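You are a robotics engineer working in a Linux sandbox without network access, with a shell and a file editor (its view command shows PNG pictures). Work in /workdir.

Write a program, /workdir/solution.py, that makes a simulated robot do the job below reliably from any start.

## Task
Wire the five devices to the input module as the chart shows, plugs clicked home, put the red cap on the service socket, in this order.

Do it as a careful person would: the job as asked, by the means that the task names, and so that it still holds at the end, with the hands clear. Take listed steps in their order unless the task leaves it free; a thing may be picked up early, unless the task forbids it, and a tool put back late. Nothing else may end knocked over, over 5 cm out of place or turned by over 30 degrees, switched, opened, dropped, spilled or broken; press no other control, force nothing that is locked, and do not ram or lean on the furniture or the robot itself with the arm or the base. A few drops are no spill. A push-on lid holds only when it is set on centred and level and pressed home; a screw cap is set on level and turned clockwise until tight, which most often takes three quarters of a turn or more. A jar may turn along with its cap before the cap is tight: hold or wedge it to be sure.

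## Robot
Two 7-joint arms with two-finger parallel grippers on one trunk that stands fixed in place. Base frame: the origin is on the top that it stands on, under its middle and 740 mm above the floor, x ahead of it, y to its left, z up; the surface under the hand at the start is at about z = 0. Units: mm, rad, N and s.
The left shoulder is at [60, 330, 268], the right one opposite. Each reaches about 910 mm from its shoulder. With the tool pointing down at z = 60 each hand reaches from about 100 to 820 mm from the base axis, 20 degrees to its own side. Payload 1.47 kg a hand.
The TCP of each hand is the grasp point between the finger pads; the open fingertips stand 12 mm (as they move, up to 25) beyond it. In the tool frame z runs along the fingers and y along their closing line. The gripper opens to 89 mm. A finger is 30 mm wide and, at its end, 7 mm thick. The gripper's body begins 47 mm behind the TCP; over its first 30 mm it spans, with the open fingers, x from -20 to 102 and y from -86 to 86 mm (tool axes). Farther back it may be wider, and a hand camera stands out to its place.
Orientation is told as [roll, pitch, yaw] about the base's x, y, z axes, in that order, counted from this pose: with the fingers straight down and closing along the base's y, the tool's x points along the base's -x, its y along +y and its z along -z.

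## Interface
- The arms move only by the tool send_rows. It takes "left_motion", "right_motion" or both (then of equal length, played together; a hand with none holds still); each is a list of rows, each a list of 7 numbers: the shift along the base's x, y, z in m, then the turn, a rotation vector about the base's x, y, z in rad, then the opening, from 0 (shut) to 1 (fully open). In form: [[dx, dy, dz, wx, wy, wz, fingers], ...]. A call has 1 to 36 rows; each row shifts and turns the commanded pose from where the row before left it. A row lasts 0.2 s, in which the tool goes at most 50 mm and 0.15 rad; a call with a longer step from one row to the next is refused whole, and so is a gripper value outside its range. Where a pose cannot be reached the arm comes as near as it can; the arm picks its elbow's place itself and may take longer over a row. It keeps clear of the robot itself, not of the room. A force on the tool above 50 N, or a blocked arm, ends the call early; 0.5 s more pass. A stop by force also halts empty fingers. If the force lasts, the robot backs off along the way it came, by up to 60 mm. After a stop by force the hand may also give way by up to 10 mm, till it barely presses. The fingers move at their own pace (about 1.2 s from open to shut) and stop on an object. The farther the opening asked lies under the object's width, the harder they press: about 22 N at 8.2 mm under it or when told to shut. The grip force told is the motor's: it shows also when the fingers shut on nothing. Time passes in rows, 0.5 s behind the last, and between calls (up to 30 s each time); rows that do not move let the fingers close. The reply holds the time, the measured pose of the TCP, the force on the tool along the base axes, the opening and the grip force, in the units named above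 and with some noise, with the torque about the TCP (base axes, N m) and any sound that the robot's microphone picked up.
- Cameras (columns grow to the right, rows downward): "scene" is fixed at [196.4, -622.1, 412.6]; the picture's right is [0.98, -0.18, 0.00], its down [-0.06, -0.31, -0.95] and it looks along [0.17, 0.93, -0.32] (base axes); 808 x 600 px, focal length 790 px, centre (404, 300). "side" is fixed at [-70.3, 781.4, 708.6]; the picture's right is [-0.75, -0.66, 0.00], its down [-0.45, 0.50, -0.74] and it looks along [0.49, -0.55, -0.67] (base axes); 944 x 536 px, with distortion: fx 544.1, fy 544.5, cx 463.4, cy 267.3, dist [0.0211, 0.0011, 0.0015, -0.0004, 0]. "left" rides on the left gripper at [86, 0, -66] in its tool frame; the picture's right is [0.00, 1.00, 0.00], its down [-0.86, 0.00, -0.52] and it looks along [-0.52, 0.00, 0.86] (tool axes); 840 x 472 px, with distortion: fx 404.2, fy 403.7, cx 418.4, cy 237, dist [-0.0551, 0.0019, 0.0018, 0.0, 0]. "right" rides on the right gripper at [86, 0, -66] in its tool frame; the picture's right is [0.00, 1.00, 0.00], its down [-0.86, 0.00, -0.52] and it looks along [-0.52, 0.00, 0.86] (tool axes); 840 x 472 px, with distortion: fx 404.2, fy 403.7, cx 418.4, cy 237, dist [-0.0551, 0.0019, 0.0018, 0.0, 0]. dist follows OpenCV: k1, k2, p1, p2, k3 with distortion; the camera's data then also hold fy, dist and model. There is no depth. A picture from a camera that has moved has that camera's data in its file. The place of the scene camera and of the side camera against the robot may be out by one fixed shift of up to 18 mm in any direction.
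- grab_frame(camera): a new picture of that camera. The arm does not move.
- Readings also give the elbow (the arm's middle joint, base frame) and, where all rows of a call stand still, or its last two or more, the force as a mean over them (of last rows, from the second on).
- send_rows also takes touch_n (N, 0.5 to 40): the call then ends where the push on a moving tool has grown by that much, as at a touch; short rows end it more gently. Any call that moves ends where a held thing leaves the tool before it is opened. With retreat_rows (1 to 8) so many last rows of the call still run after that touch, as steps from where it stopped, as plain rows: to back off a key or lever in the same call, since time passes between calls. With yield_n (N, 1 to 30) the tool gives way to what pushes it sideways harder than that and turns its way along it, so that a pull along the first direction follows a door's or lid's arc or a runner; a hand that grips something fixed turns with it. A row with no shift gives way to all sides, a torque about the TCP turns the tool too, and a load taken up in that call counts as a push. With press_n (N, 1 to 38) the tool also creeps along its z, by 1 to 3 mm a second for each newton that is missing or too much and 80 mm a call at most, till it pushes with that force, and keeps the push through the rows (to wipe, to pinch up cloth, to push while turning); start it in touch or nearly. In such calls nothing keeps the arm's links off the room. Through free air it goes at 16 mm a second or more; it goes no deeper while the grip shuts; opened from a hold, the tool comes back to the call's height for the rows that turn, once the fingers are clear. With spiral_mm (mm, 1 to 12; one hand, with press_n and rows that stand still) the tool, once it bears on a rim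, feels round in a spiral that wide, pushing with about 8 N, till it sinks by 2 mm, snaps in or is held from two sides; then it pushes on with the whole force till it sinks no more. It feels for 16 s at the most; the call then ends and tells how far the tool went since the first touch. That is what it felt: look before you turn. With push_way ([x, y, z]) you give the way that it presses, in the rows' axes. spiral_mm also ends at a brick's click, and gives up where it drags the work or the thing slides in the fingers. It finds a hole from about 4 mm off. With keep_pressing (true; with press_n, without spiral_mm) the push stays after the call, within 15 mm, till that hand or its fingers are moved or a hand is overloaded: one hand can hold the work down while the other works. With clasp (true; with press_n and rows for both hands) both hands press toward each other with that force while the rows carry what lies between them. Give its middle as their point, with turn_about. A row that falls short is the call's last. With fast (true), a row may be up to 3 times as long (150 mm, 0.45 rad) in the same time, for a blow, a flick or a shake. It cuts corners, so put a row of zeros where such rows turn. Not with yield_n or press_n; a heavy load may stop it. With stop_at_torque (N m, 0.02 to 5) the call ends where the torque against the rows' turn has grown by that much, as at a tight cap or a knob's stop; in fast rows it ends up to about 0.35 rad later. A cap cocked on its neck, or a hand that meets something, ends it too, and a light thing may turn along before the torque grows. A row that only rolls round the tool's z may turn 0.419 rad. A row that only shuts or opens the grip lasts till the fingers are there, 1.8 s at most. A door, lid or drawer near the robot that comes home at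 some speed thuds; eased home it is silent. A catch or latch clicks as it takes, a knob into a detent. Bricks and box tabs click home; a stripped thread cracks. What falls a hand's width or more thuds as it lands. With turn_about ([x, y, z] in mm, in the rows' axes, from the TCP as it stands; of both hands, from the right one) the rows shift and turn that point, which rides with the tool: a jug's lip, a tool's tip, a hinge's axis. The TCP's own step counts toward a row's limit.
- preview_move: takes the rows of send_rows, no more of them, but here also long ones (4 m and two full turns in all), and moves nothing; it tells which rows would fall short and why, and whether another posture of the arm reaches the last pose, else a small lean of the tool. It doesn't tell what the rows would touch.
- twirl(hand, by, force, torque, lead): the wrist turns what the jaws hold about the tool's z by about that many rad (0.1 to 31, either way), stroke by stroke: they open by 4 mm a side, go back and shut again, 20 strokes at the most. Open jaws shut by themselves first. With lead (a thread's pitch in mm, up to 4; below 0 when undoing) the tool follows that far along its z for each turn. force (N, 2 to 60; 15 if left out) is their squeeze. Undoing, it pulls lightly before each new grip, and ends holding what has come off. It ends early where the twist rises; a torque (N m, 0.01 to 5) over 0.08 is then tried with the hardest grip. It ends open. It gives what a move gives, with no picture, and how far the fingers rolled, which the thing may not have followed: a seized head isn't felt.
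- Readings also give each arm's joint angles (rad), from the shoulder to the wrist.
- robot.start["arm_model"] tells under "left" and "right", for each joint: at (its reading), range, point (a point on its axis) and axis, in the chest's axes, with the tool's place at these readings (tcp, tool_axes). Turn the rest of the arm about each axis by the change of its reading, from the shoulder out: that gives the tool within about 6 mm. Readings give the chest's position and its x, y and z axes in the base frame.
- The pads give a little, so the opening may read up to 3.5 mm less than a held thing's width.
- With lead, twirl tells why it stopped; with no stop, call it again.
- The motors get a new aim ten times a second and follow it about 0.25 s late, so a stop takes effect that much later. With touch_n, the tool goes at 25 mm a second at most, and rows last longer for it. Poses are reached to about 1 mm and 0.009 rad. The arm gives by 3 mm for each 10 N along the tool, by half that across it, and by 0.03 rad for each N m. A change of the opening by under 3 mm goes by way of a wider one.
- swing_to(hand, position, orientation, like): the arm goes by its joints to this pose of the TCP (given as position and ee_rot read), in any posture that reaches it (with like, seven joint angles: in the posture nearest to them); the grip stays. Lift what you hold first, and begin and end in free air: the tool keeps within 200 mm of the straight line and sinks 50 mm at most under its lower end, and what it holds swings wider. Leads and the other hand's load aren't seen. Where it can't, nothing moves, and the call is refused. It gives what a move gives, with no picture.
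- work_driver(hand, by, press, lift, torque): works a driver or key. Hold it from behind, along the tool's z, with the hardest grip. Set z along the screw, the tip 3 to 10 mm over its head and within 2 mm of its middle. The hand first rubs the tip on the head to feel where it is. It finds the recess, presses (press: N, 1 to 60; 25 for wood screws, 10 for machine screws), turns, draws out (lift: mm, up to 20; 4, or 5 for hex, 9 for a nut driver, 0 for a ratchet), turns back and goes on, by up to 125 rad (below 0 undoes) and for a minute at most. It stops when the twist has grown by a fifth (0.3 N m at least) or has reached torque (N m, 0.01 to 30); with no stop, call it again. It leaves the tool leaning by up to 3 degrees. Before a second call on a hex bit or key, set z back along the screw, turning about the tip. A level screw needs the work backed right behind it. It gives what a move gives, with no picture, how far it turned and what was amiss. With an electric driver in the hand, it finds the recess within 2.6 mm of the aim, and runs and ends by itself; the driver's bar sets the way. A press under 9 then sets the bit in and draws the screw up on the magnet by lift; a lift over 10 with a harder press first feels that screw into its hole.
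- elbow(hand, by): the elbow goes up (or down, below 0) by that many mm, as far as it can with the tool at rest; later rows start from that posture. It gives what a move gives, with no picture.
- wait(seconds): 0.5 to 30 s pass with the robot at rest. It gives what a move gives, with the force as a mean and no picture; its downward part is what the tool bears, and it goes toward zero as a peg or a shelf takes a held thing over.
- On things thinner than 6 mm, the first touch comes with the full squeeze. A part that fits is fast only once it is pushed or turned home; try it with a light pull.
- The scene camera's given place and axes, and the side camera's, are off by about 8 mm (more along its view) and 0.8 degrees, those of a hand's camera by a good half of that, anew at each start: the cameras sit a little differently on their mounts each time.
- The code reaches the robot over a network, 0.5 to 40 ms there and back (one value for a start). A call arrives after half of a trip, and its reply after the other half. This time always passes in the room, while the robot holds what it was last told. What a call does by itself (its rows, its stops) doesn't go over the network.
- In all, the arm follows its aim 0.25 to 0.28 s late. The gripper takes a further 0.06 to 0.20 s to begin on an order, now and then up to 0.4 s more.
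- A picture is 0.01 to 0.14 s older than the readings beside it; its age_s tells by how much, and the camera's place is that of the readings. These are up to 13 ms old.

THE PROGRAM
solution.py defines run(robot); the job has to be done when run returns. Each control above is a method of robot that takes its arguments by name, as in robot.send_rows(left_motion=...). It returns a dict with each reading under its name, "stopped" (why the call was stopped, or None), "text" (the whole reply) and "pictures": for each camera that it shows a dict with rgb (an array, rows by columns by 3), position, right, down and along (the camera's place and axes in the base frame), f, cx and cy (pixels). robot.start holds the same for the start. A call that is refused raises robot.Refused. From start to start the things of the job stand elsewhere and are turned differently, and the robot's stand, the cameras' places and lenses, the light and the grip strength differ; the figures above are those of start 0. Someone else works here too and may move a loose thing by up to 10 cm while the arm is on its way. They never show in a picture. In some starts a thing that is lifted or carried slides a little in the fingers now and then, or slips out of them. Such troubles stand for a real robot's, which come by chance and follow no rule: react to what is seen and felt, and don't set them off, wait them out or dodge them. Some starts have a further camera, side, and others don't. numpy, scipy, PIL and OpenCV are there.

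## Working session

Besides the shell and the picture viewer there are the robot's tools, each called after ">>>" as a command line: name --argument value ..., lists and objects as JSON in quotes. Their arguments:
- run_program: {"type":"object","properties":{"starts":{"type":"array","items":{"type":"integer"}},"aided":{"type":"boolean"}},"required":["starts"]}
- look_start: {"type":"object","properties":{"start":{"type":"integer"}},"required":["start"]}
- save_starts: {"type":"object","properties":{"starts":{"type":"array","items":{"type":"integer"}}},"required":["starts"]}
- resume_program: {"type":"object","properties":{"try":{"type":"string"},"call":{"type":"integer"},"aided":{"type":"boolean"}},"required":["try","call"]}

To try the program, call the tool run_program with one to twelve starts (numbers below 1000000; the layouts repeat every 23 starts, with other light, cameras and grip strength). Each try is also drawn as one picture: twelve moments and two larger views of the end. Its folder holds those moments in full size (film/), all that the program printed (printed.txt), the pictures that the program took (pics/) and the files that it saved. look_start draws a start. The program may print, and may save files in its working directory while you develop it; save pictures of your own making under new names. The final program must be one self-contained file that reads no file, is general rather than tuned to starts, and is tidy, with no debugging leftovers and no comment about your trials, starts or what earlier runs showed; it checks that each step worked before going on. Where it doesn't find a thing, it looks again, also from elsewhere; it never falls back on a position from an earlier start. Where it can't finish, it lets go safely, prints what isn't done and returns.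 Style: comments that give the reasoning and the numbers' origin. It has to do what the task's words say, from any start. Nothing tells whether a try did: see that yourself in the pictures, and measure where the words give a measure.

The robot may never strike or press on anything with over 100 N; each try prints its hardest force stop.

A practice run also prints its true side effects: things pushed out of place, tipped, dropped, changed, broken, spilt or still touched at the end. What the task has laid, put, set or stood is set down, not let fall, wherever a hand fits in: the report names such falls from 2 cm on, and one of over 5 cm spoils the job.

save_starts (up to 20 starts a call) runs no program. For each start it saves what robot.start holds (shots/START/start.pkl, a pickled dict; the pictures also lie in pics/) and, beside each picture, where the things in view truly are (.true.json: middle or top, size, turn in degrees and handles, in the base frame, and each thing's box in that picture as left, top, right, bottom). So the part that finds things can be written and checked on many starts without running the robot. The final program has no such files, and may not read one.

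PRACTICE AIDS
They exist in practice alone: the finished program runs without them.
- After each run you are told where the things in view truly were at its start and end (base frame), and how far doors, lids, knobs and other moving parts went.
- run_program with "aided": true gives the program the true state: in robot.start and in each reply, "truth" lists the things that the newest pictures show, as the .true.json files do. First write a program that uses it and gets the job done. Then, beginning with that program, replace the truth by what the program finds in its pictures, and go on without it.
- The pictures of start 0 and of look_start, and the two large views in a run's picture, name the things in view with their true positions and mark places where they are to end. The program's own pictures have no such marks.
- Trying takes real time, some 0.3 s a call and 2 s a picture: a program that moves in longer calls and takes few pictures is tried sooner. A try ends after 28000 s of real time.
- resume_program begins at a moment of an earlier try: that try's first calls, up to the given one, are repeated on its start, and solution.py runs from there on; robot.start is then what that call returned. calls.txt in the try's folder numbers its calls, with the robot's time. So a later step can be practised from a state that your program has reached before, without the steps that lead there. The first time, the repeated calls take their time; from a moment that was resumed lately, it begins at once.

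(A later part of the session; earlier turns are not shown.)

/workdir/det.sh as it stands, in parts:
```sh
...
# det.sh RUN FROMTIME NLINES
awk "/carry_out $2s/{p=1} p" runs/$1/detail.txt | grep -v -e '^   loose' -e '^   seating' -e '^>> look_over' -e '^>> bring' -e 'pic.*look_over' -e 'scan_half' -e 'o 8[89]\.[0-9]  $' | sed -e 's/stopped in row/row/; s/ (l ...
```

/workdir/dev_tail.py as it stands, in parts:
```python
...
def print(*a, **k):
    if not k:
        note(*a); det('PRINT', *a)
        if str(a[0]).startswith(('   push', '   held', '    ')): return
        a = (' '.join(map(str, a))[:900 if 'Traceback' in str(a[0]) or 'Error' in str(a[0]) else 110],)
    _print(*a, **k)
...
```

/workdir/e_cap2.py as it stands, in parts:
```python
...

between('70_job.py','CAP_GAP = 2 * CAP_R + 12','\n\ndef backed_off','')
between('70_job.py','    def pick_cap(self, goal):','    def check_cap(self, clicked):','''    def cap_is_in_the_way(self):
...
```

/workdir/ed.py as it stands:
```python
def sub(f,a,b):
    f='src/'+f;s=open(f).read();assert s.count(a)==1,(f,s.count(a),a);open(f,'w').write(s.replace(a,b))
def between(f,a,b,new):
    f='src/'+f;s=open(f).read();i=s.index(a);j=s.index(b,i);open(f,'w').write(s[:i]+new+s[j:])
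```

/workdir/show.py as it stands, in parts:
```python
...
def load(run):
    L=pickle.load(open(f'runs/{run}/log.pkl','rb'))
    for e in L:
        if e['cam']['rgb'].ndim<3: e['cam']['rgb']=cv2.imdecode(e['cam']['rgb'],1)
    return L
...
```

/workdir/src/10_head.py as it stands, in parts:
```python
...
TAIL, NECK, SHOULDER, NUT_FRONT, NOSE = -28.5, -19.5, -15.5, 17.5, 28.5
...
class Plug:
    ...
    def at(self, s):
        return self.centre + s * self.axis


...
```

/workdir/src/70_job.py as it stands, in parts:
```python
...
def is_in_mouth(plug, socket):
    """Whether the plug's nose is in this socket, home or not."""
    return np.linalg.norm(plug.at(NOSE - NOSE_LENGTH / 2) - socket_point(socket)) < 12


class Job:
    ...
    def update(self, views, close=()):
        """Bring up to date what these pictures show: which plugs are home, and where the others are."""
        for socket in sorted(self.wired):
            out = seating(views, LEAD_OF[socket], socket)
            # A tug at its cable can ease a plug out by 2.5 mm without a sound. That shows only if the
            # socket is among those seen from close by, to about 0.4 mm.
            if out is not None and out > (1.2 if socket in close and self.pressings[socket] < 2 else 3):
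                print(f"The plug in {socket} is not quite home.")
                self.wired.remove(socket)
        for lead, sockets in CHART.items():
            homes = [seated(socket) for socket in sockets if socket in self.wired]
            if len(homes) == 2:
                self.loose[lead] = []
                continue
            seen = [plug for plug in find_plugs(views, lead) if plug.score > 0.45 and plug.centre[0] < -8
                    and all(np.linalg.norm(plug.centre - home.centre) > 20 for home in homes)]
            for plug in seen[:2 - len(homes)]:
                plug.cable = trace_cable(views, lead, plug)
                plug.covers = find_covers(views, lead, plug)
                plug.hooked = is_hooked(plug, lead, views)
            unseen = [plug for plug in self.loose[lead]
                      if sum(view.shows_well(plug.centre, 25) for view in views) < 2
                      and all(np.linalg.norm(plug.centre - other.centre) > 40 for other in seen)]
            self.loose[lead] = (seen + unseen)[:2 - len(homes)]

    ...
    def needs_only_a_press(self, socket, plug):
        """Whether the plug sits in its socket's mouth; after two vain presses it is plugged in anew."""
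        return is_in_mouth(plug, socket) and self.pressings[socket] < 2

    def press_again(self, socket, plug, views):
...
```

```bash
cd /workdir && grep -A22 'carry_out 576s' runs/027_start39/detail.txt | cut -c1-220 | grep -v -e loose -e 'pic '; cat src/40_plan.py
```

```text
>> carry_out 576s #81 li orange VOYANT (-20,-189,44 h-3 p2 s0.77)  
>> draw_out 
>> pick    cost 16.1 gap 20.0 (-3,0,17 h180 p10 s0.00)
   l 584.9 [ -25.7 -187.3  113.7] e [1.  1.3 1.8] f [0.1 0.4 0.6] o 19.9  
   l 587.5 [ -27.3 -188.2   76.6] e [ 0.   0.3 -0.3] f [ 0.3 -0.6  0.2] o 19.9 {'touch_n': 4} 
   l 590.0 [ -27.5 -189.6   59.6] e [-0.2 -1.1 -0.3] f [-0.1  0.2  0.2] o 19.9 {'touch_n': 4} 
   l 591.1 [ -27.4 -189.1   59.5] e  f [-0.6  1.1  0. ] o 15.2  
   l 592.2 [ -54.6 -186.5   61.4] e [ 0.7  1.1 -0.1] f [-0.2  0.4 -0.6] o 15.2  
>> plug_in 
   l 594.4 [ -55.6 -191.4   60.5] e [ 0.2 -1.4  0.8] f [0.  0.3 0. ] o 15.2  
   held (-50,-191,45 h-1 p-2 s0.91) nose moved [-0.   0.3 -1.6]
   l 596.5 [ -40.3 -191.4   60.8] e [-1.1 -0.8 -0.5] f [ 0.5  0.2 -1. ] o 15.2  
   l 599.8 [ -23.4 -191.3   61.9] e  f [ 0.4  1.  -0.3] o 15.2 {'press_n': 20, 'spiral_mm': 5} ['the left tool went since the first touch: [7.9, -0.2, 0.6]', 'heard: snap', 'stopped in row 2 (left hand): it sank and bear
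   l 601.0 [ -23.4 -191.3   61.9] e  f [-0.3 -0.3  0.6] o 24.5  
   l 602.3 [ -38.5 -191.8  126.7] e [-0.4  0.2  0.1] f [-0.1  0.8  0.9] o 24.5  
   l 604.0 [ -38.4 -192.   126.9] e  f [ 0.2 -0.1 -0.1] o 89.0  
   choice ('X4', '(-102,-121,8 h32 p-2 s0.85)', 2)
>> bring_arm 
   l 608.3 [-99.2 279.2 330.5] e [ 0.8 -0.1  0.7] f [-0.1  0.   0.4] o 89.0  
   posture left ('inward',) 608.3 [1.14, -1.14, -0.68, 2.28, -0.63, 1.83, -2.52]
>> look_over 
# ---------------------------------------------------------------- the order of the plugs
#
# The leads are light and stiff, and a seated plug pops out when some 5 N bear on its tail. So the
# order matters: a wired cable hangs over what lies before its socket, a lead that is lifted drags
# the one on top of it, and a plug carried over the lead on top of its own twists the two together.
# Where no order avoids that, a plug is first staged: laid down before its own socket.

LYING, STAGED, WIRED = range(3)
LANE_X = -85.0  # plugs travel sideways with their middle here, the nose 10 mm behind wired tails
ALONG_PLUG = np.array([[NOSE], [14], [0], [-14]])


def staged(socket):
    return Plug(np.array([-80.0, SOCKET_Y[socket], NUT_R]), AHEAD)


def lead_course(first, second):
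    """The lead from nose to nose, seen from above: a Bezier curve as long as the cable."""
    t = np.linspace(0, 1, 48)[:, None]
    handles = np.arange(10.0, 300, 5)[:, None, None]
    a, b = first.at(TAIL), second.at(TAIL)
    curves = ((1 - t) ** 3 * a + 3 * (1 - t) ** 2 * t * (a - handles * first.axis)
              + 3 * (1 - t) * t ** 2 * (b - handles * second.axis) + t ** 3 * b)
    lengths = np.linalg.norm(np.diff(curves, axis=1), axis=2).sum(1)
    cable = curves[np.abs(lengths - CABLE_LENGTH).argmin()]
    return np.vstack([first.at(ALONG_PLUG), cable, second.at(ALONG_PLUG[::-1])])[:, :2]


def crossings(line, other):
    """Where along a polyline, from 0 to 1, another one crosses it."""
    line, other = line @ (1, 1j), other @ (1, 1j)
    side = lambda a, b: ((b[None] - a[:-1, None]) * np.diff(a).conj()[:, None]).imag > 0
    first, second = side(line, other), side(other, line)
    crossed = (first[:, 1:] != first[:, :-1]) & (second[:, 1:] != second[:, :-1]).T
    return np.nonzero(crossed)[0] / (len(line) - 1)


def finger_cost(plug, course, wired):
    """How badly another lead, with these ends wired, is in the way of fingers that take this plug."""
    offset = course - plug.at(-6)[:2]
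    along = unit(plug.axis[:2])
    # The open fingers cover 34 x 44 mm of the table; at the height of a socket they are wider.
    inside = np.minimum(17 - np.abs(offset @ along), 22 - np.abs(offset @ (-along[1], along[0])))
    run = np.concatenate([[0], np.cumsum(np.linalg.norm(np.diff(course, axis=0), axis=1))])
    from_end = np.array([run, run[-1] - run])
    on_plug, from_socket = from_end.min(0) < 50, np.where(np.array(wired)[:, None], from_end, np.inf).min(0)
    inside += np.where(on_plug, NUT_R, CABLE_R) + 8 * ramp(from_socket, 110, 60)
    weight = 3 + 5 * np.maximum(on_plug, ramp(from_socket, 230, 130)) + 8 * ramp(from_socket, 90, 60)
    return (weight * ramp(inside, -10, 8) ** 2).max()


def carry_path(start, goal):
    return np.array([start.centre[:2], (LANE_X, start.centre[1]), (LANE_X, goal.centre[1]), goal.centre[:2]])


def plan_moves(plugs, wired):
    """For each move (socket, STAGED or WIRED) that can come next, the least cost of the whole job.

    plugs gives for every socket the plug meant for it. This is dynamic programming over the
    3^10 states of the ten plugs. The costs rank the risks: 2.5 for handling a plug once more,
    about 3 for disturbing a loose cable, 8 and more for bearing on a plug or on a wired cable.
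    """
    sockets = [socket for pair in CHART.values() for socket in pair]
    leads = list(CHART)
    poses = [(plugs[socket], staged(socket), seated(socket)) for socket in sockets]
    now = [WIRED if socket in wired else LYING for socket in sockets]
    pairs = list(itertools.product(range(3), repeat=2))
    courses = [{(a, b): lead_course(poses[2 * k][a], poses[2 * k + 1][b]) for a, b in pairs} for k in range(5)]

    @functools.cache
    def crossed(end, state, mate, j, other):
        """Where lead j crosses this end's lead, from 0 at this end to 1 at its mate."""
        k, second = divmod(end, 2)
        own = courses[k][mate, state][::-1] if second else courses[k][state, mate]
        return crossings(own, courses[j][other])

    def burial(end, mate, j, other):
        """How near its plug lead j lies over an end that has not been moved, from 0 (not at all) to 1."""
        covers, at_present = poses[end][LYING].covers, (now[2 * j], now[2 * j + 1])
        nearness = lambda mate, other: ramp(crossed(end, LYING, mate, j, other).min(initial=1), 0.6, 0.1)
        if other == at_present:
            return ramp(covers.get(leads[j], np.inf), 220, 20)
        # What is moved comes to lie on top, unless this end is on top of it already.
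        return nearness(mate, other) * (leads[j] in covers or nearness(now[end ^ 1], at_present) == 0)

    @functools.cache
    def in_the_way(end, state, j, other):
        return finger_cost(poses[end][state], courses[j][other], [mode == WIRED for mode in other])

    def spread(table, ends):
        """A table over the states of some plugs, shaped to broadcast over those of all ten."""
        return table.transpose(np.argsort(ends)).reshape([3 if end in ends else 1 for end in range(10)])

    def move_cost(end, start, goal):
        beside = [finger_cost(poses[end][start], mate.at(ALONG_PLUG)[:, :2], (False, False)) for mate in poses[end ^ 1]]
        total = spread(np.float32(beside) + 2.5 * (goal == STAGED), (end ^ 1,))
        path = carry_path(poses[end][start], poses[end][goal])
        for j in set(range(5)) - {end // 2}:
            table = np.zeros((3, 3, 3), np.float32)
            for other in pairs:
                passes = len(crossings(path, courses[j][other])) > 0
                fingers = in_the_way(end, start, j, other) + (goal == STAGED) * in_the_way(end, goal, j, other)
                for mate in range(3):
                    over = passes or len(crossed(end, goal, mate, j, other)) > len(crossed(end, start, mate, j, other))
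                    buried = burial(end, mate, j, other) * (start == LYING)
                    twists, drags = 7 * over * np.sqrt(buried), 3 * buried ** 2 * (other != (WIRED, WIRED))
                    table[(mate, *other)] = fingers + 1.5 * over + twists + drags
            total = total + spread(table, (end ^ 1, 2 * j, 2 * j + 1))
        return total

    moves = {(end, start, goal): move_cost(end, start, goal) for end in range(10) if sockets[end] not in wired
             for start, goal in itertools.combinations(range(3), 2)}
    where = lambda end, state: (slice(None),) * end + (slice(state, state + 1),)
    remaining = np.full((3,) * 10, np.inf, np.float32)
    remaining[(WIRED,) * 10] = 0
    for _ in range(20):  # no plan has more moves
        for (end, start, goal), cost in moves.items():
            here = remaining[where(end, start)]
            np.minimum(here, cost + remaining[where(end, goal)], out=here)
    at = lambda end, state: (*now[:end], state, *now[end + 1:])
    return {(sockets[end], goal): float(cost[at(end, 0)] + remaining[at(end, goal)])
            for (end, start, goal), cost in moves.items() if start == LYING}
```

```bash
cd /workdir && python3 - <<'E'
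from ed import *
sub('70_job.py','''            if out is not None and out > (1.2 if socket in close and self.pressings[socket] < 2 else 3):
''','''            allowed = 3 if socket not in close else 1.2 if self.pressings[socket] < 2 else 2
            if out is not None and out > allowed:
''')
sub('70_job.py','''        """Whether the plug sits in its socket's mouth; after two vain presses it is plugged in anew."""
        return is_in_mouth(plug, socket) and self.pressings[socket] < 2
''','''        """Whether the plug is all but home. One that is farther out, or stays out, is plugged in anew."""
        return is_in_mouth(plug, socket) and plug.at(NUT_FRONT)[0] > -3.5 and self.pressings[socket] < 2
''')
E
./build.sh && python3 chk.py; grep -l 'no longer' runs/*/sum.txt; grep -h Setback runs/01[5-9]*/sum.txt runs/02*/sum.txt | sed 's/row [0-9]*/row/; s/(left hand)//; s/(right hand)//' | cut -c1-80 | sort | uniq -c | sort -rn
```

```text
undefined set()
unused set()
attr? set()
long [] 1930
runs/017_start12/sum.txt
runs/018_start6/sum.txt
runs/018_start9/sum.txt
     14 Setback: stopped in row : the held thing left the tool; the commanded pose is no
      7 Setback: the fingers missed the cap.
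      7 Setback: stopped in row : the force on the tool passed its limit at 50 N (the re
      6 Setback: the cap is nowhere to be seen.
      6 Setback: no arm reaches the cap.
      5 Setback: no way to take the plug for RIDEAU.
      4 Setback: something is in the fingers' way to the cap.
      3 Setback: something is in the fingers' way to the orange plug.
      2 Setback: the cap is no longer where it was.
      2 Setback: the cap does not go on.
      2 Setback: something is in the fingers' way to the blue plug.
      2 Setback: something is in the fingers' way to the black plug.
      1 Setback: the plug does not go into X3.
      1 Setback: the plug does not go into X1.
      1 Setback: the plug does not go into VOYANT.
      1 Setback: the plug does not go into PORTE.
      1 Setback: the fingers missed the orange cable.
      1 Setback: the blue plug is no longer where it was.
      1 Setback: stopped in row : the arm was blocked (upper arm on something outside); 
      1 Setback: something is in the fingers' way to the purple plug.
```

>>> run_program --starts '[53,76,52,56,54,62,67,55,64,61]' --aided true

```text
start 53: the program ran to its end; ended at 651 s after 376 calls; force stops 0; side effects: none; picture: runs/028_start53/film.png
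truly, at the start (base frame, mm): yellow lead middle [193.0, 214.0, 4.0]; yellow plug middle [294.0, 287.0, 8.0], turned -74.0 degrees; yellow plug middle [317.0, 203.0, 8.0], turned -75.0 degrees; orange lead middle [205.0, -25.0, 3.0]; orange plug middle [326.0, 7.0, 8.0], turned -96.0 degrees; orange plug middle [317.0, -81.0, 8.0], turned -96.0 degrees; purple lead middle [231.0, 142.0, 4.0]; purple plug middle [355.0, 148.0, 8.0], turned -108.0 degrees; purple plug middle [328.0, 64.0, 8.0], turned -109.0 degrees; black lead middle [206.0, -187.0, 3.0]; black plug middle [320.0, -137.0, 8.0], turned -87.0 degrees; black plug middle [325.0, -224.0, 8.0], turned -87.0 degrees; blue lead middle [228.0, -316.0, 3.0]; blue plug middle [346.0, -277.0, 8.0], turned -93.0 degrees; blue plug middle [342.0, -365.0, 8.0], turned -93.0 degrees; service socket middle [452.0, 0.0, 90.0], turned -90.0 degrees
truly, at the end (base frame, mm): yellow lead middle [305.0, 197.0, 26.0]; yellow plug middle [413.0, 290.0, 45.0], turned -90.0 degrees; yellow plug middle [413.0, 100.0, 45.0], turned -90.0 degrees; orange lead middle [313.0, -70.0, 27.0]; orange plug middle [412.0, 50.0, 46.0], turned -90.0 degrees; orange plug middle [412.0, -190.0, 46.0], turned -90.0 degrees; purple lead middle [308.0, 103.0, 27.0]; purple plug middle [412.0, 200.0, 45.0], turned -90.0 degrees; purple plug middle [412.0, 0.0, 45.0], turned -90.0 degrees; black lead middle [310.0, -160.0, 24.0]; black plug middle [412.0, -50.0, 46.0], turned -90.0 degrees; black plug middle [412.0, -271.0, 46.0], turned -89.0 degrees; blue lead middle [314.0, -227.0, 30.0]; blue plug middle [412.0, -100.0, 46.0], turned -89.0 degrees; blue plug middle [412.0, -350.0, 46.0], turned -90.0 degrees; service socket middle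 [452.0, 0.0, 90.0], turned -90.0 degrees
All ten plugs are home and the cap is on.
cpu 121 MB 310 min 18

start 76: the program ran to its end; ended at 635 s after 369 calls; force stops 0; side effects: none; picture: runs/028_start76/film.png
truly, at the start (base frame, mm): yellow lead middle [193.0, 214.0, 4.0]; yellow plug middle [294.0, 287.0, 8.0], turned -74.0 degrees; yellow plug middle [317.0, 203.0, 8.0], turned -75.0 degrees; orange lead middle [205.0, -25.0, 3.0]; orange plug middle [326.0, 7.0, 8.0], turned -96.0 degrees; orange plug middle [317.0, -81.0, 8.0], turned -96.0 degrees; purple lead middle [231.0, 142.0, 4.0]; purple plug middle [355.0, 148.0, 8.0], turned -108.0 degrees; purple plug middle [328.0, 64.0, 8.0], turned -109.0 degrees; black lead middle [206.0, -187.0, 3.0]; black plug middle [320.0, -137.0, 8.0], turned -87.0 degrees; black plug middle [325.0, -224.0, 8.0], turned -87.0 degrees; blue lead middle [228.0, -316.0, 3.0]; blue plug middle [346.0, -277.0, 8.0], turned -93.0 degrees; blue plug middle [342.0, -365.0, 8.0], turned -93.0 degrees; service socket middle [452.0, 0.0, 90.0], turned -90.0 degrees
truly, at the end (base frame, mm): yellow lead middle [305.0, 195.0, 24.0]; yellow plug middle [413.0, 290.0, 45.0], turned -90.0 degrees; yellow plug middle [412.0, 100.0, 46.0], turned -91.0 degrees; orange lead middle [313.0, -70.0, 26.0]; orange plug middle [412.0, 50.0, 46.0], turned -90.0 degrees; orange plug middle [412.0, -190.0, 46.0], turned -90.0 degrees; purple lead middle [309.0, 103.0, 26.0]; purple plug middle [412.0, 200.0, 46.0], turned -91.0 degrees; purple plug middle [412.0, 0.0, 46.0], turned -90.0 degrees; black lead middle [310.0, -158.0, 24.0]; black plug middle [412.0, -50.0, 46.0], turned -90.0 degrees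; black plug middle [412.0, -270.0, 45.0], turned -90.0 degrees; blue lead middle [314.0, -226.0, 30.0]; blue plug middle [412.0, -100.0, 46.0], turned -90.0 degrees; blue plug middle [412.0, -350.0, 46.0], turned -90.0 degrees; service socket middle [452.0, 0.0, 90.0], turned -90.0 degrees
Setback: the fingers missed the yellow cable.
All ten plugs are home and the cap is on.
cpu 120 MB 313 min 18

start 52: the program ran to its end; ended at 482 s after 282 calls; force stops 0; side effects: none; picture: runs/028_start52/film.png
truly, at the start (base frame, mm): yellow lead middle [238.0, 323.0, 3.0]; yellow plug middle [323.0, 415.0, 8.0], turned -64.0 degrees; yellow plug middle [362.0, 336.0, 8.0], turned -64.0 degrees; orange lead middle [219.0, 79.0, 4.0]; orange plug middle [343.0, 110.0, 8.0], turned -93.0 degrees; orange plug middle [327.0, 24.0, 8.0], turned -96.0 degrees; purple lead middle [257.0, 131.0, 3.0]; purple plug middle [378.0, 162.0, 8.0], turned -96.0 degrees; purple plug middle [369.0, 75.0, 8.0], turned -96.0 degrees; black lead middle [225.0, -88.0, 3.0]; black plug middle [338.0, -35.0, 8.0], turned -86.0 degrees; black plug middle [345.0, -122.0, 8.0], turned -86.0 degrees; blue lead middle [256.0, -295.0, 3.0]; blue plug middle [338.0, -200.0, 8.0], turned -61.0 degrees; blue plug middle [380.0, -277.0, 8.0], turned -61.0 degrees; service socket middle [452.0, 100.0, 90.0], turned -90.0 degrees
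truly, at the end (base frame, mm): yellow lead middle [305.0, 295.0, 24.0]; yellow plug middle [412.0, 390.0, 46.0], turned -90.0 degrees; yellow plug middle [412.0, 200.0, 45.0], turned -91.0 degrees; orange lead middle [312.0, 30.0, 28.0]; orange plug middle [412.0, 150.0, 45.0], turned -90.0 degrees; orange plug middle [412.0, -90.0, 46.0], turned -90.0 degrees; purple lead middle [307.0, 202.0, 23.0]; purple plug middle [412.0, 300.0, 46.0], turned -91.0 degrees; purple plug middle [412.0, 100.0, 45.0], turned -90.0 degrees; black lead middle [310.0, -60.0, 23.0]; black plug middle [412.0, 50.0, 45.0], turned -90.0 degrees; black plug middle [412.0, -170.0, 45.0], turned -90.0 degrees; blue lead middle [314.0, -126.0, 31.0]; blue plug middle [412.0, 0.0, 46.0], turned -89.0 degrees; blue plug middle [412.0, -250.0, 46.0], turned -90.0 degrees; service socket middle [452.0, 100.0, 90.0], turned -90.0 degrees
All ten plugs are home and the cap is on.
cpu 94 MB 312 min 13

start 56: the program ran to its end; ended at 586 s after 346 calls; force stops 0; side effects: none; picture: runs/028_start56/film.png
truly, at the start (base frame, mm): yellow lead middle [149.0, 148.0, 3.0]; yellow plug middle [260.0, 205.0, 8.0], turned -84.0 degrees; yellow plug middle [270.0, 117.0, 8.0], turned -84.0 degrees; orange lead middle [212.0, -56.0, 3.0]; orange plug middle [313.0, 17.0, 8.0], turned -75.0 degrees; orange plug middle [337.0, -67.0, 8.0], turned -76.0 degrees; purple lead middle [259.0, 162.0, 7.0]; purple plug middle [380.0, 188.0, 8.0], turned -101.0 degrees; purple plug middle [363.0, 101.0, 8.0], turned -101.0 degrees; black lead middle [229.0, -88.0, 4.0]; black plug middle [362.0, -125.0, 8.0], turned -119.0 degrees; black plug middle [284.0, -188.0, 8.0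], turned -125.0 degrees; blue lead middle [260.0, -301.0, 3.0]; blue plug middle [375.0, -253.0, 8.0], turned -88.0 degrees; blue plug middle [379.0, -340.0, 8.0], turned -88.0 degrees; service socket middle [452.0, 0.0, 90.0], turned -90.0 degrees
truly, at the end (base frame, mm): yellow lead middle [306.0, 193.0, 25.0]; yellow plug middle [412.0, 290.0, 46.0], turned -89.0 degrees; yellow plug middle [412.0, 100.0, 46.0], turned -90.0 degrees; orange lead middle [314.0, -71.0, 24.0]; orange plug middle [412.0, 50.0, 46.0], turned -89.0 degrees; orange plug middle [412.0, -190.0, 45.0], turned -90.0 degrees; purple lead middle [306.0, 98.0, 28.0]; purple plug middle [412.0, 200.0, 46.0], turned -90.0 degrees; purple plug middle [412.0, 0.0, 45.0], turned -90.0 degrees; black lead middle [310.0, -160.0, 24.0]; black plug middle [412.0, -50.0, 45.0], turned -90.0 degrees; black plug middle [412.0, -270.0, 46.0], turned -90.0 degrees; blue lead middle [315.0, -226.0, 28.0]; blue plug middle [412.0, -100.0, 46.0], turned -89.0 degrees; blue plug middle [412.0, -350.0, 46.0], turned -90.0 degrees; service socket middle [452.0, 0.0, 90.0], turned -90.0 degrees
All ten plugs are home and the cap is on.
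cpu 121 MB 312 min 17

start 54: the program ran to its end; ended at 636 s after 353 calls; force stops 0; side effects: none; picture: runs/028_start54/film.png
truly, at the start (base frame, mm): yellow lead middle [240.0, 460.0, 3.0]; yellow plug middle [316.0, 559.0, 8.0], turned -58.0 degrees; yellow plug middle [362.0, 484.0, 8.0], turned -58.0 degrees; orange lead middle [237.0, 220.0, 3.0]; orange plug middle [349.0, 263.0, 8.0], turned -90.0 degrees; orange plug middle [359.0, 177.0, 8.0], turned -95.0 degrees; purple lead middle [258.0, 334.0, 3.0]; purple plug middle [369.0, 392.0, 8.0], turned -83.0 degrees; purple plug middle [379.0, 304.0, 8.0], turned -83.0 degrees; black lead middle [222.0, 196.0, 4.0]; black plug middle [361.0, 216.0, 8.0], turned -100.0 degrees; black plug middle [310.0, 129.0, 8.0], turned -93.0 degrees; blue lead middle [139.0, 21.0, 3.0]; blue plug middle [263.0, 6.0, 8.0], turned -117.0 degrees; blue plug middle [223.0, -72.0, 8.0], turned -117.0 degrees; service socket middle [452.0, 250.0, 90.0], turned -90.0 degrees
truly, at the end (base frame, mm): yellow lead middle [305.0, 444.0, 24.0]; yellow plug middle [413.0, 540.0, 45.0], turned -90.0 degrees; yellow plug middle [412.0, 350.0, 45.0], turned -90.0 degrees; orange lead middle [314.0, 181.0, 23.0]; orange plug middle [412.0, 300.0, 46.0], turned -90.0 degrees; orange plug middle [412.0, 60.0, 45.0], turned -91.0 degrees; purple lead middle [307.0, 350.0, 23.0]; purple plug middle [413.0, 450.0, 45.0], turned -90.0 degrees; purple plug middle [413.0, 250.0, 45.0], turned -90.0 degrees; black lead middle [308.0, 89.0, 28.0]; black plug middle [412.0, 200.0, 46.0], turned -89.0 degrees; black plug middle [412.0, -20.0, 45.0], turned -90.0 degrees; blue lead middle [315.0,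 24.0, 27.0]; blue plug middle [413.0, 150.0, 45.0], turned -90.0 degrees; blue plug middle [412.0, -100.0, 46.0], turned -90.0 degrees; filter bowl middle [320.0, -450.0, 74.0], turned -90.0 degrees
All ten plugs are home and the cap is on.
cpu 120 MB 309 min 17

start 62: the program ran to its end; ended at 492 s after 294 calls; force stops 0; side effects: none; picture: runs/028_start62/film.png
truly, at the start (base frame, mm): yellow lead middle [246.0, 240.0, 3.0]; yellow plug middle [360.0, 291.0, 8.0], turned -87.0 degrees; yellow plug middle [366.0, 203.0, 8.0], turned -87.0 degrees; orange lead middle [254.0, 62.0, 3.0]; orange plug middle [366.0, 117.0, 8.0], turned -85.0 degrees; orange plug middle [375.0, 30.0, 8.0], turned -85.0 degrees; purple lead middle [198.0, 185.0, 5.0]; purple plug middle [312.0, 239.0, 8.0], turned -81.0 degrees; purple plug middle [317.0, 154.0, 8.0], turned -86.0 degrees; black lead middle [235.0, -109.0, 3.0]; black plug middle [327.0, -24.0, 8.0], turned -68.0 degrees; black plug middle [360.0, -105.0, 8.0], turned -68.0 degrees; blue lead middle [192.0, -175.0, 5.0]; blue plug middle [316.0, -171.0, 8.0], turned -107.0 degrees; blue plug middle [288.0, -255.0, 8.0], turned -110.0 degrees; service socket middle [452.0, 100.0, 90.0], turned -90.0 degrees
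truly, at the end (base frame, mm): yellow lead middle [306.0, 296.0, 23.0]; yellow plug middle [412.0, 391.0, 45.0], turned -92.0 degrees; yellow plug middle [412.0, 200.0, 45.0], turned -90.0 degrees; orange lead middle [313.0, 30.0, 25.0]; orange plug middle [412.0, 150.0, 46.0], turned -90.0 degrees; orange plug middle [412.0, -90.0, 46.0], turned -90.0 degrees; purple lead middle [306.0, 200.0, 27.0]; purple plug middle [412.0, 300.0, 45.0], turned -90.0 degrees; purple plug middle [412.0, 100.0, 45.0], turned -90.0 degrees; black lead middle [310.0, -61.0, 24.0]; black plug middle [412.0, 50.0, 45.0], turned -90.0 degrees; black plug middle [412.0, -170.0, 46.0], turned -90.0 degrees; blue lead middle [315.0, -126.0, 29.0]; blue plug middle [412.0, 0.0, 46.0], turned -89.0 degrees; blue plug middle [412.0, -250.0, 45.0], turned -90.0 degrees; service socket middle [452.0, 100.0, 90.0], turned -90.0 degrees
All ten plugs are home and the cap is on.
cpu 97 MB 314 min 14

start 67: the program ran to its end; ended at 503 s after 315 calls; force stops 0; side effects: none; picture: runs/028_start67/film.png
truly, at the start (base frame, mm): yellow lead middle [238.0, 280.0, 3.0]; yellow plug middle [362.0, 295.0, 8.0], turned -104.0 degrees; yellow plug middle [340.0, 209.0, 8.0], turned -104.0 degrees; orange lead middle [249.0, -25.0, 3.0]; orange plug middle [366.0, 22.0, 8.0], turned -89.0 degrees; orange plug middle [366.0, -67.0, 8.0], turned -88.0 degrees; purple lead middle [248.0, -7.0, 4.0]; purple plug middle [355.0, 63.0, 8.0], turned -78.0 degrees; purple plug middle [369.0, -25.0, 8.0], turned -78.0 degrees; black lead middle [205.0, -166.0, 3.0]; black plug middle [323.0, -124.0, 8.0], turned -91.0 degrees; black plug middle [321.0, -212.0, 8.0],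 turned -91.0 degrees; blue lead middle [253.0, -380.0, 3.0]; blue plug middle [337.0, -289.0, 8.0], turned -63.0 degrees; blue plug middle [377.0, -367.0, 8.0], turned -63.0 degrees; service socket middle [452.0, 0.0, 90.0], turned -90.0 degrees
truly, at the end (base frame, mm): yellow lead middle [305.0, 194.0, 23.0]; yellow plug middle [412.0, 290.0, 46.0], turned -90.0 degrees; yellow plug middle [412.0, 100.0, 45.0], turned -90.0 degrees; orange lead middle [313.0, -70.0, 24.0]; orange plug middle [412.0, 50.0, 44.0], turned -92.0 degrees; orange plug middle [412.0, -190.0, 45.0], turned -90.0 degrees; purple lead middle [306.0, 102.0, 26.0]; purple plug middle [412.0, 200.0, 45.0], turned -90.0 degrees; purple plug middle [412.0, 0.0, 45.0], turned -91.0 degrees; black lead middle [310.0, -159.0, 24.0]; black plug middle [412.0, -50.0, 46.0], turned -90.0 degrees; black plug middle [412.0, -270.0, 46.0], turned -90.0 degrees; blue lead middle [314.0, -227.0, 30.0]; blue plug middle [412.0, -100.0, 46.0], turned -89.0 degrees; blue plug middle [412.0, -350.0, 46.0], turned -90.0 degrees; service socket middle [452.0, 0.0, 90.0], turned -90.0 degrees
All ten plugs are home and the cap is on.
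cpu 101 MB 312 min 14

start 55: the program ran to its end; ended at 555 s after 341 calls; force stops 0; side effects: none; picture: runs/028_start55/film.png
truly, at the start (base frame, mm): yellow lead middle [255.0, 398.0, 3.0]; yellow plug middle [376.0, 431.0, 8.0], turned -95.0 degrees; yellow plug middle [367.0, 343.0, 8.0], turned -95.0 degrees; orange lead middle [265.0, 79.0, 3.0]; orange plug middle [381.0, 125.0, 8.0], turned -89.0 degrees; orange plug middle [382.0, 37.0, 8.0], turned -89.0 degrees; purple lead middle [219.0, 241.0, 3.0]; purple plug middle [339.0, 275.0, 8.0], turned -95.0 degrees; purple plug middle [332.0, 187.0, 8.0], turned -95.0 degrees; black lead middle [183.0, -41.0, 3.0]; black plug middle [304.0, -10.0, 8.0], turned -96.0 degrees; black plug middle [294.0, -97.0, 8.0], turned -96.0 degrees; blue lead middle [262.0, -255.0, 3.0]; blue plug middle [379.0, -208.0, 8.0], turned -91.0 degrees; blue plug middle [377.0, -298.0, 8.0], turned -84.0 degrees; service socket middle [452.0, 100.0, 90.0], turned -90.0 degrees
truly, at the end (base frame, mm): yellow lead middle [305.0, 294.0, 24.0]; yellow plug middle [412.0, 390.0, 46.0], turned -90.0 degrees; yellow plug middle [412.0, 200.0, 45.0], turned -90.0 degrees; orange lead middle [313.0, 30.0, 26.0]; orange plug middle [412.0, 150.0, 45.0], turned -90.0 degrees; orange plug middle [412.0, -90.0, 46.0], turned -90.0 degrees; purple lead middle [307.0, 200.0, 24.0]; purple plug middle [413.0, 300.0, 45.0], turned -90.0 degrees; purple plug middle [412.0, 100.0, 46.0], turned -90.0 degrees; black lead middle [310.0, -59.0, 25.0]; black plug middle [412.0, 50.0, 46.0], turned -90.0 degrees; black plug middle [412.0, -170.0, 46.0], turned -91.0 degrees; blue lead middle [315.0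, -124.0, 30.0]; blue plug middle [412.0, 0.0, 46.0], turned -90.0 degrees; blue plug middle [412.0, -250.0, 46.0], turned -90.0 degrees; service socket middle [452.0, 100.0, 90.0], turned -90.0 degrees
All ten plugs are home and the cap is on.
cpu 98 MB 311 min 15

start 64: the program ran to its end; ended at 543 s after 316 calls; force stops 0; side effects: none; picture: runs/028_start64/film.png
truly, at the start (base frame, mm): yellow lead middle [166.0, 164.0, 3.0]; yellow plug middle [241.0, 264.0, 8.0], turned -58.0 degrees; yellow plug middle [288.0, 189.0, 8.0], turned -58.0 degrees; orange lead middle [212.0, -48.0, 3.0]; orange plug middle [319.0, 17.0, 8.0], turned -79.0 degrees; orange plug middle [335.0, -70.0, 8.0], turned -79.0 degrees; purple lead middle [182.0, 6.0, 4.0]; purple plug middle [296.0, 58.0, 8.0], turned -87.0 degrees; purple plug middle [301.0, -29.0, 8.0], turned -86.0 degrees; black lead middle [211.0, -148.0, 3.0]; black plug middle [331.0, -114.0, 8.0], turned -95.0 degrees; black plug middle [323.0, -202.0, 8.0], turned -95.0 degrees; blue lead middle [261.0, -312.0, 3.0]; blue plug middle [373.0, -257.0, 8.0], turned -84.0 degrees; blue plug middle [382.0, -344.0, 8.0], turned -84.0 degrees; service socket middle [452.0, 0.0, 90.0], turned -90.0 degrees
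truly, at the end (base frame, mm): yellow lead middle [305.0, 194.0, 25.0]; yellow plug middle [412.0, 290.0, 46.0], turned -89.0 degrees; yellow plug middle [412.0, 100.0, 46.0], turned -91.0 degrees; orange lead middle [313.0, -70.0, 26.0]; orange plug middle [412.0, 49.0, 46.0], turned -89.0 degrees; orange plug middle [412.0, -190.0, 45.0], turned -90.0 degrees; purple lead middle [307.0, 99.0, 25.0]; purple plug middle [412.0, 200.0, 46.0], turned -90.0 degrees; purple plug middle [412.0, 0.0, 46.0], turned -90.0 degrees; black lead middle [310.0, -160.0, 24.0]; black plug middle [412.0, -50.0, 46.0], turned -90.0 degrees; black plug middle [412.0, -270.0, 46.0], turned -90.0 degrees; blue lead middle [314.0, -226.0, 30.0]; blue plug middle [412.0, -100.0, 46.0], turned -89.0 degrees; blue plug middle [412.0, -350.0, 46.0], turned -90.0 degrees; service socket middle [452.0, 0.0, 90.0], turned -90.0 degrees
All ten plugs are home and the cap is on.
cpu 104 MB 310 min 15

start 61: the program ran to its end; ended at 646 s after 376 calls; force stops 0; side effects: none; picture: runs/028_start61/film.png
truly, at the start (base frame, mm): yellow lead middle [160.0, 196.0, 5.0]; yellow plug middle [239.0, 293.0, 8.0], turned -60.0 degrees; yellow plug middle [283.0, 216.0, 8.0], turned -61.0 degrees; orange lead middle [254.0, 76.0, 3.0]; orange plug middle [375.0, 107.0, 8.0], turned -96.0 degrees; orange plug middle [365.0, 20.0, 8.0], turned -96.0 degrees; purple lead middle [252.0, 203.0, 3.0]; purple plug middle [360.0, 266.0, 8.0], turned -80.0 degrees; purple plug middle [375.0, 179.0, 8.0], turned -81.0 degrees; black lead middle [217.0, -32.0, 3.0]; black plug middle [342.0, -23.0, 8.0], turned -106.0 degrees; black plug middle [317.0, -107.0, 8.0],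 turned -106.0 degrees; blue lead middle [170.0, -175.0, 3.0]; blue plug middle [294.0, -169.0, 8.0], turned -108.0 degrees; blue plug middle [268.0, -252.0, 8.0], turned -108.0 degrees; service socket middle [452.0, 100.0, 90.0], turned -90.0 degrees
truly, at the end (base frame, mm): yellow lead middle [305.0, 294.0, 25.0]; yellow plug middle [412.0, 390.0, 46.0], turned -89.0 degrees; yellow plug middle [412.0, 200.0, 46.0], turned -91.0 degrees; orange lead middle [311.0, 30.0, 29.0]; orange plug middle [411.0, 150.0, 46.0], turned -90.0 degrees; orange plug middle [412.0, -90.0, 46.0], turned -90.0 degrees; purple lead middle [307.0, 200.0, 25.0]; purple plug middle [412.0, 300.0, 46.0], turned -90.0 degrees; purple plug middle [412.0, 100.0, 46.0], turned -91.0 degrees; black lead middle [310.0, -60.0, 24.0]; black plug middle [412.0, 50.0, 46.0], turned -89.0 degrees; black plug middle [412.0, -170.0, 46.0], turned -90.0 degrees; blue lead middle [314.0, -126.0, 30.0]; blue plug middle [412.0, 0.0, 46.0], turned -89.0 degrees; blue plug middle [412.0, -250.0, 46.0], turned -90.0 degrees; service socket middle [452.0, 100.0, 90.0], turned -90.0 degrees
All ten plugs are home and the cap is on.
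cpu 133 MB 316 min 19
```

```bash
cd /workdir && grep -h -e heard -e 'elbow low' -e leant -e 'no snap' -e 'clicked F' runs/028*/sum.txt | cut -c1-140; grep -e 'seating X2' -e 'carry_out' -e check_wiring runs/028_start61/detail.txt | cut -c1-90| tail -32; grep -B3 -A3 'spiral.*' runs/028_start61/detail.txt | grep -B2 -A3 -e ' 50\.[0-9] .*spiral' -e ' 49\.[0-9] .*spiral' | cut -c1-200; python3 - <<'E'
import pickle
log=pickle.load(open('runs/028_start61/log.pkl','rb'))
last=None
for i in range(len(log)):
    c=[(t['centre'][0],t['centre'][2],t.get('tilt')) for t in log[i]['truth'] if t['name']=='orange plug' and abs(t['centre'][1]-150)<8 and t['centre'][2]>35]
    if c and c!=last: print(i,c,end=' '); last=c
E
```

```text
   push plug_in no snap [-23.6  50.1  68.1]
>> carry_out 67s #17 li blue PORTE (-163,-352,7 h-18 p-1 s1.00)  
>> carry_out 104s #21 li orange VOYANT (-65,-80,8 h-6 p-1 s0.99)  
>> carry_out 142s #25 li black X4 (-88,-122,8 h-16 p-2 s0.94)  ora84
>> carry_out 177s #29 li orange X2 (-44,7,9 h24 p-0 s0.98) STAGE 
>> carry_out 207s #32 li purple X3 (-55,80,7 h10 p-0 s0.98)  
>> carry_out 257s #38 li yellow X1 (-143,114,9 h40 p-0 s0.96)  
>> carry_out 290s #42 li yellow RIDEAU (-188,205,8 h57 p-0 s0.97)  
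>> carry_out 320s #45 li yellow RIDEAU (-80,292,8 h35 p-1 s0.97)  
>> carry_out 365s #51 li purple CAPTEUR (-69,167,7 h28 p-1 s0.98)  yel50
>> carry_out 398s #55 li orange X2 (-81,21,8 h24 p-1 s0.83)  pur-14
>> carry_out 433s #57 li orange X2 (-138,14,10 h60 p-2 s0.90) HOOKED 
   seating X2 1.7885214320620222
>> carry_out 482s #62 li blue X5 (-116,-247,8 h29 p-0 s0.91)  
   seating X2 1.2249577324511187
>> carry_out 520s #66 ri black CAMERA (-106,-213,8 h-36 p-2 s0.95)  blu24
>> check_wiring 
   pic 68 check_wiring
   pic 69 check_wiring
   pic 70 check_wiring
   pic 71 check_wiring
   seating X2 1.097712608833703
   pic 72 check_wiring
   pic 73 check_wiring
   seating X2 0.9929270366307618
   held (-52,50,45 h0 p-1 s0.94) nose moved [-0.   0.4 -0.2]
   l 455.9 [-41.7  50.4  65.1] e [0.3 0.6 0.5] f [-0.5 -0.1 -0.2] o 15.5  
   l 462.1 [-23.6  50.1  68.1] e  f [-2.3 -0.2  0. ] o 15.5 {'press_n': 20, 'spiral_mm': 5} ['the left tool went since the first touch: [7.7, 0.3, 3.1]', 'stopped in row 2 (left hand): it sank and bea
PRINT    push plug_in no snap [-23.6  50.1  68.1]
   l 464.1 [-58.5  49.7  65.2] e [ 0.5 -0.1  1.3] f [ 0.3 -0.8 -0.7] o 15.5  
   pic 59 plug_in
   held (-50,50,46 h-0 p-0 s0.94) nose moved [ 0.  -0.2  0. ]
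   l 466.0 [-42.6  49.1  64.5] e [-0.5 -0.9 -0. ] f [ 0.  -0.5 -0.7] o 15.5  
   l 470.6 [-24.4  49.9  67. ] e  f [-1.1 -0.9  0.4] o 15.5 {'press_n': 20, 'spiral_mm': 5} ['the left tool went since the first touch: [7.1, 0.4, 2.3]', 'heard: snap', 'stopped in row 2 (left hand): 
   l 472.2 [-24.4  49.9  66.9] e  f [ 0.2  0.1 -0.1] o 24.7  
   l 473.6 [-36.   50.2 133.4] e [0.5 0.3 1.6] f [ 0.  -0.7  0.4] o 24.7  
   l 475.3 [-36.5  50.9 133.2] e  f [ 0.  -0.4  0.1] o 88.2  
58 [(376.0, 46.0, 86)] 59 [(378.0, 47.0, 86)] 60 [(411.0, 46.0, 88)] 
```

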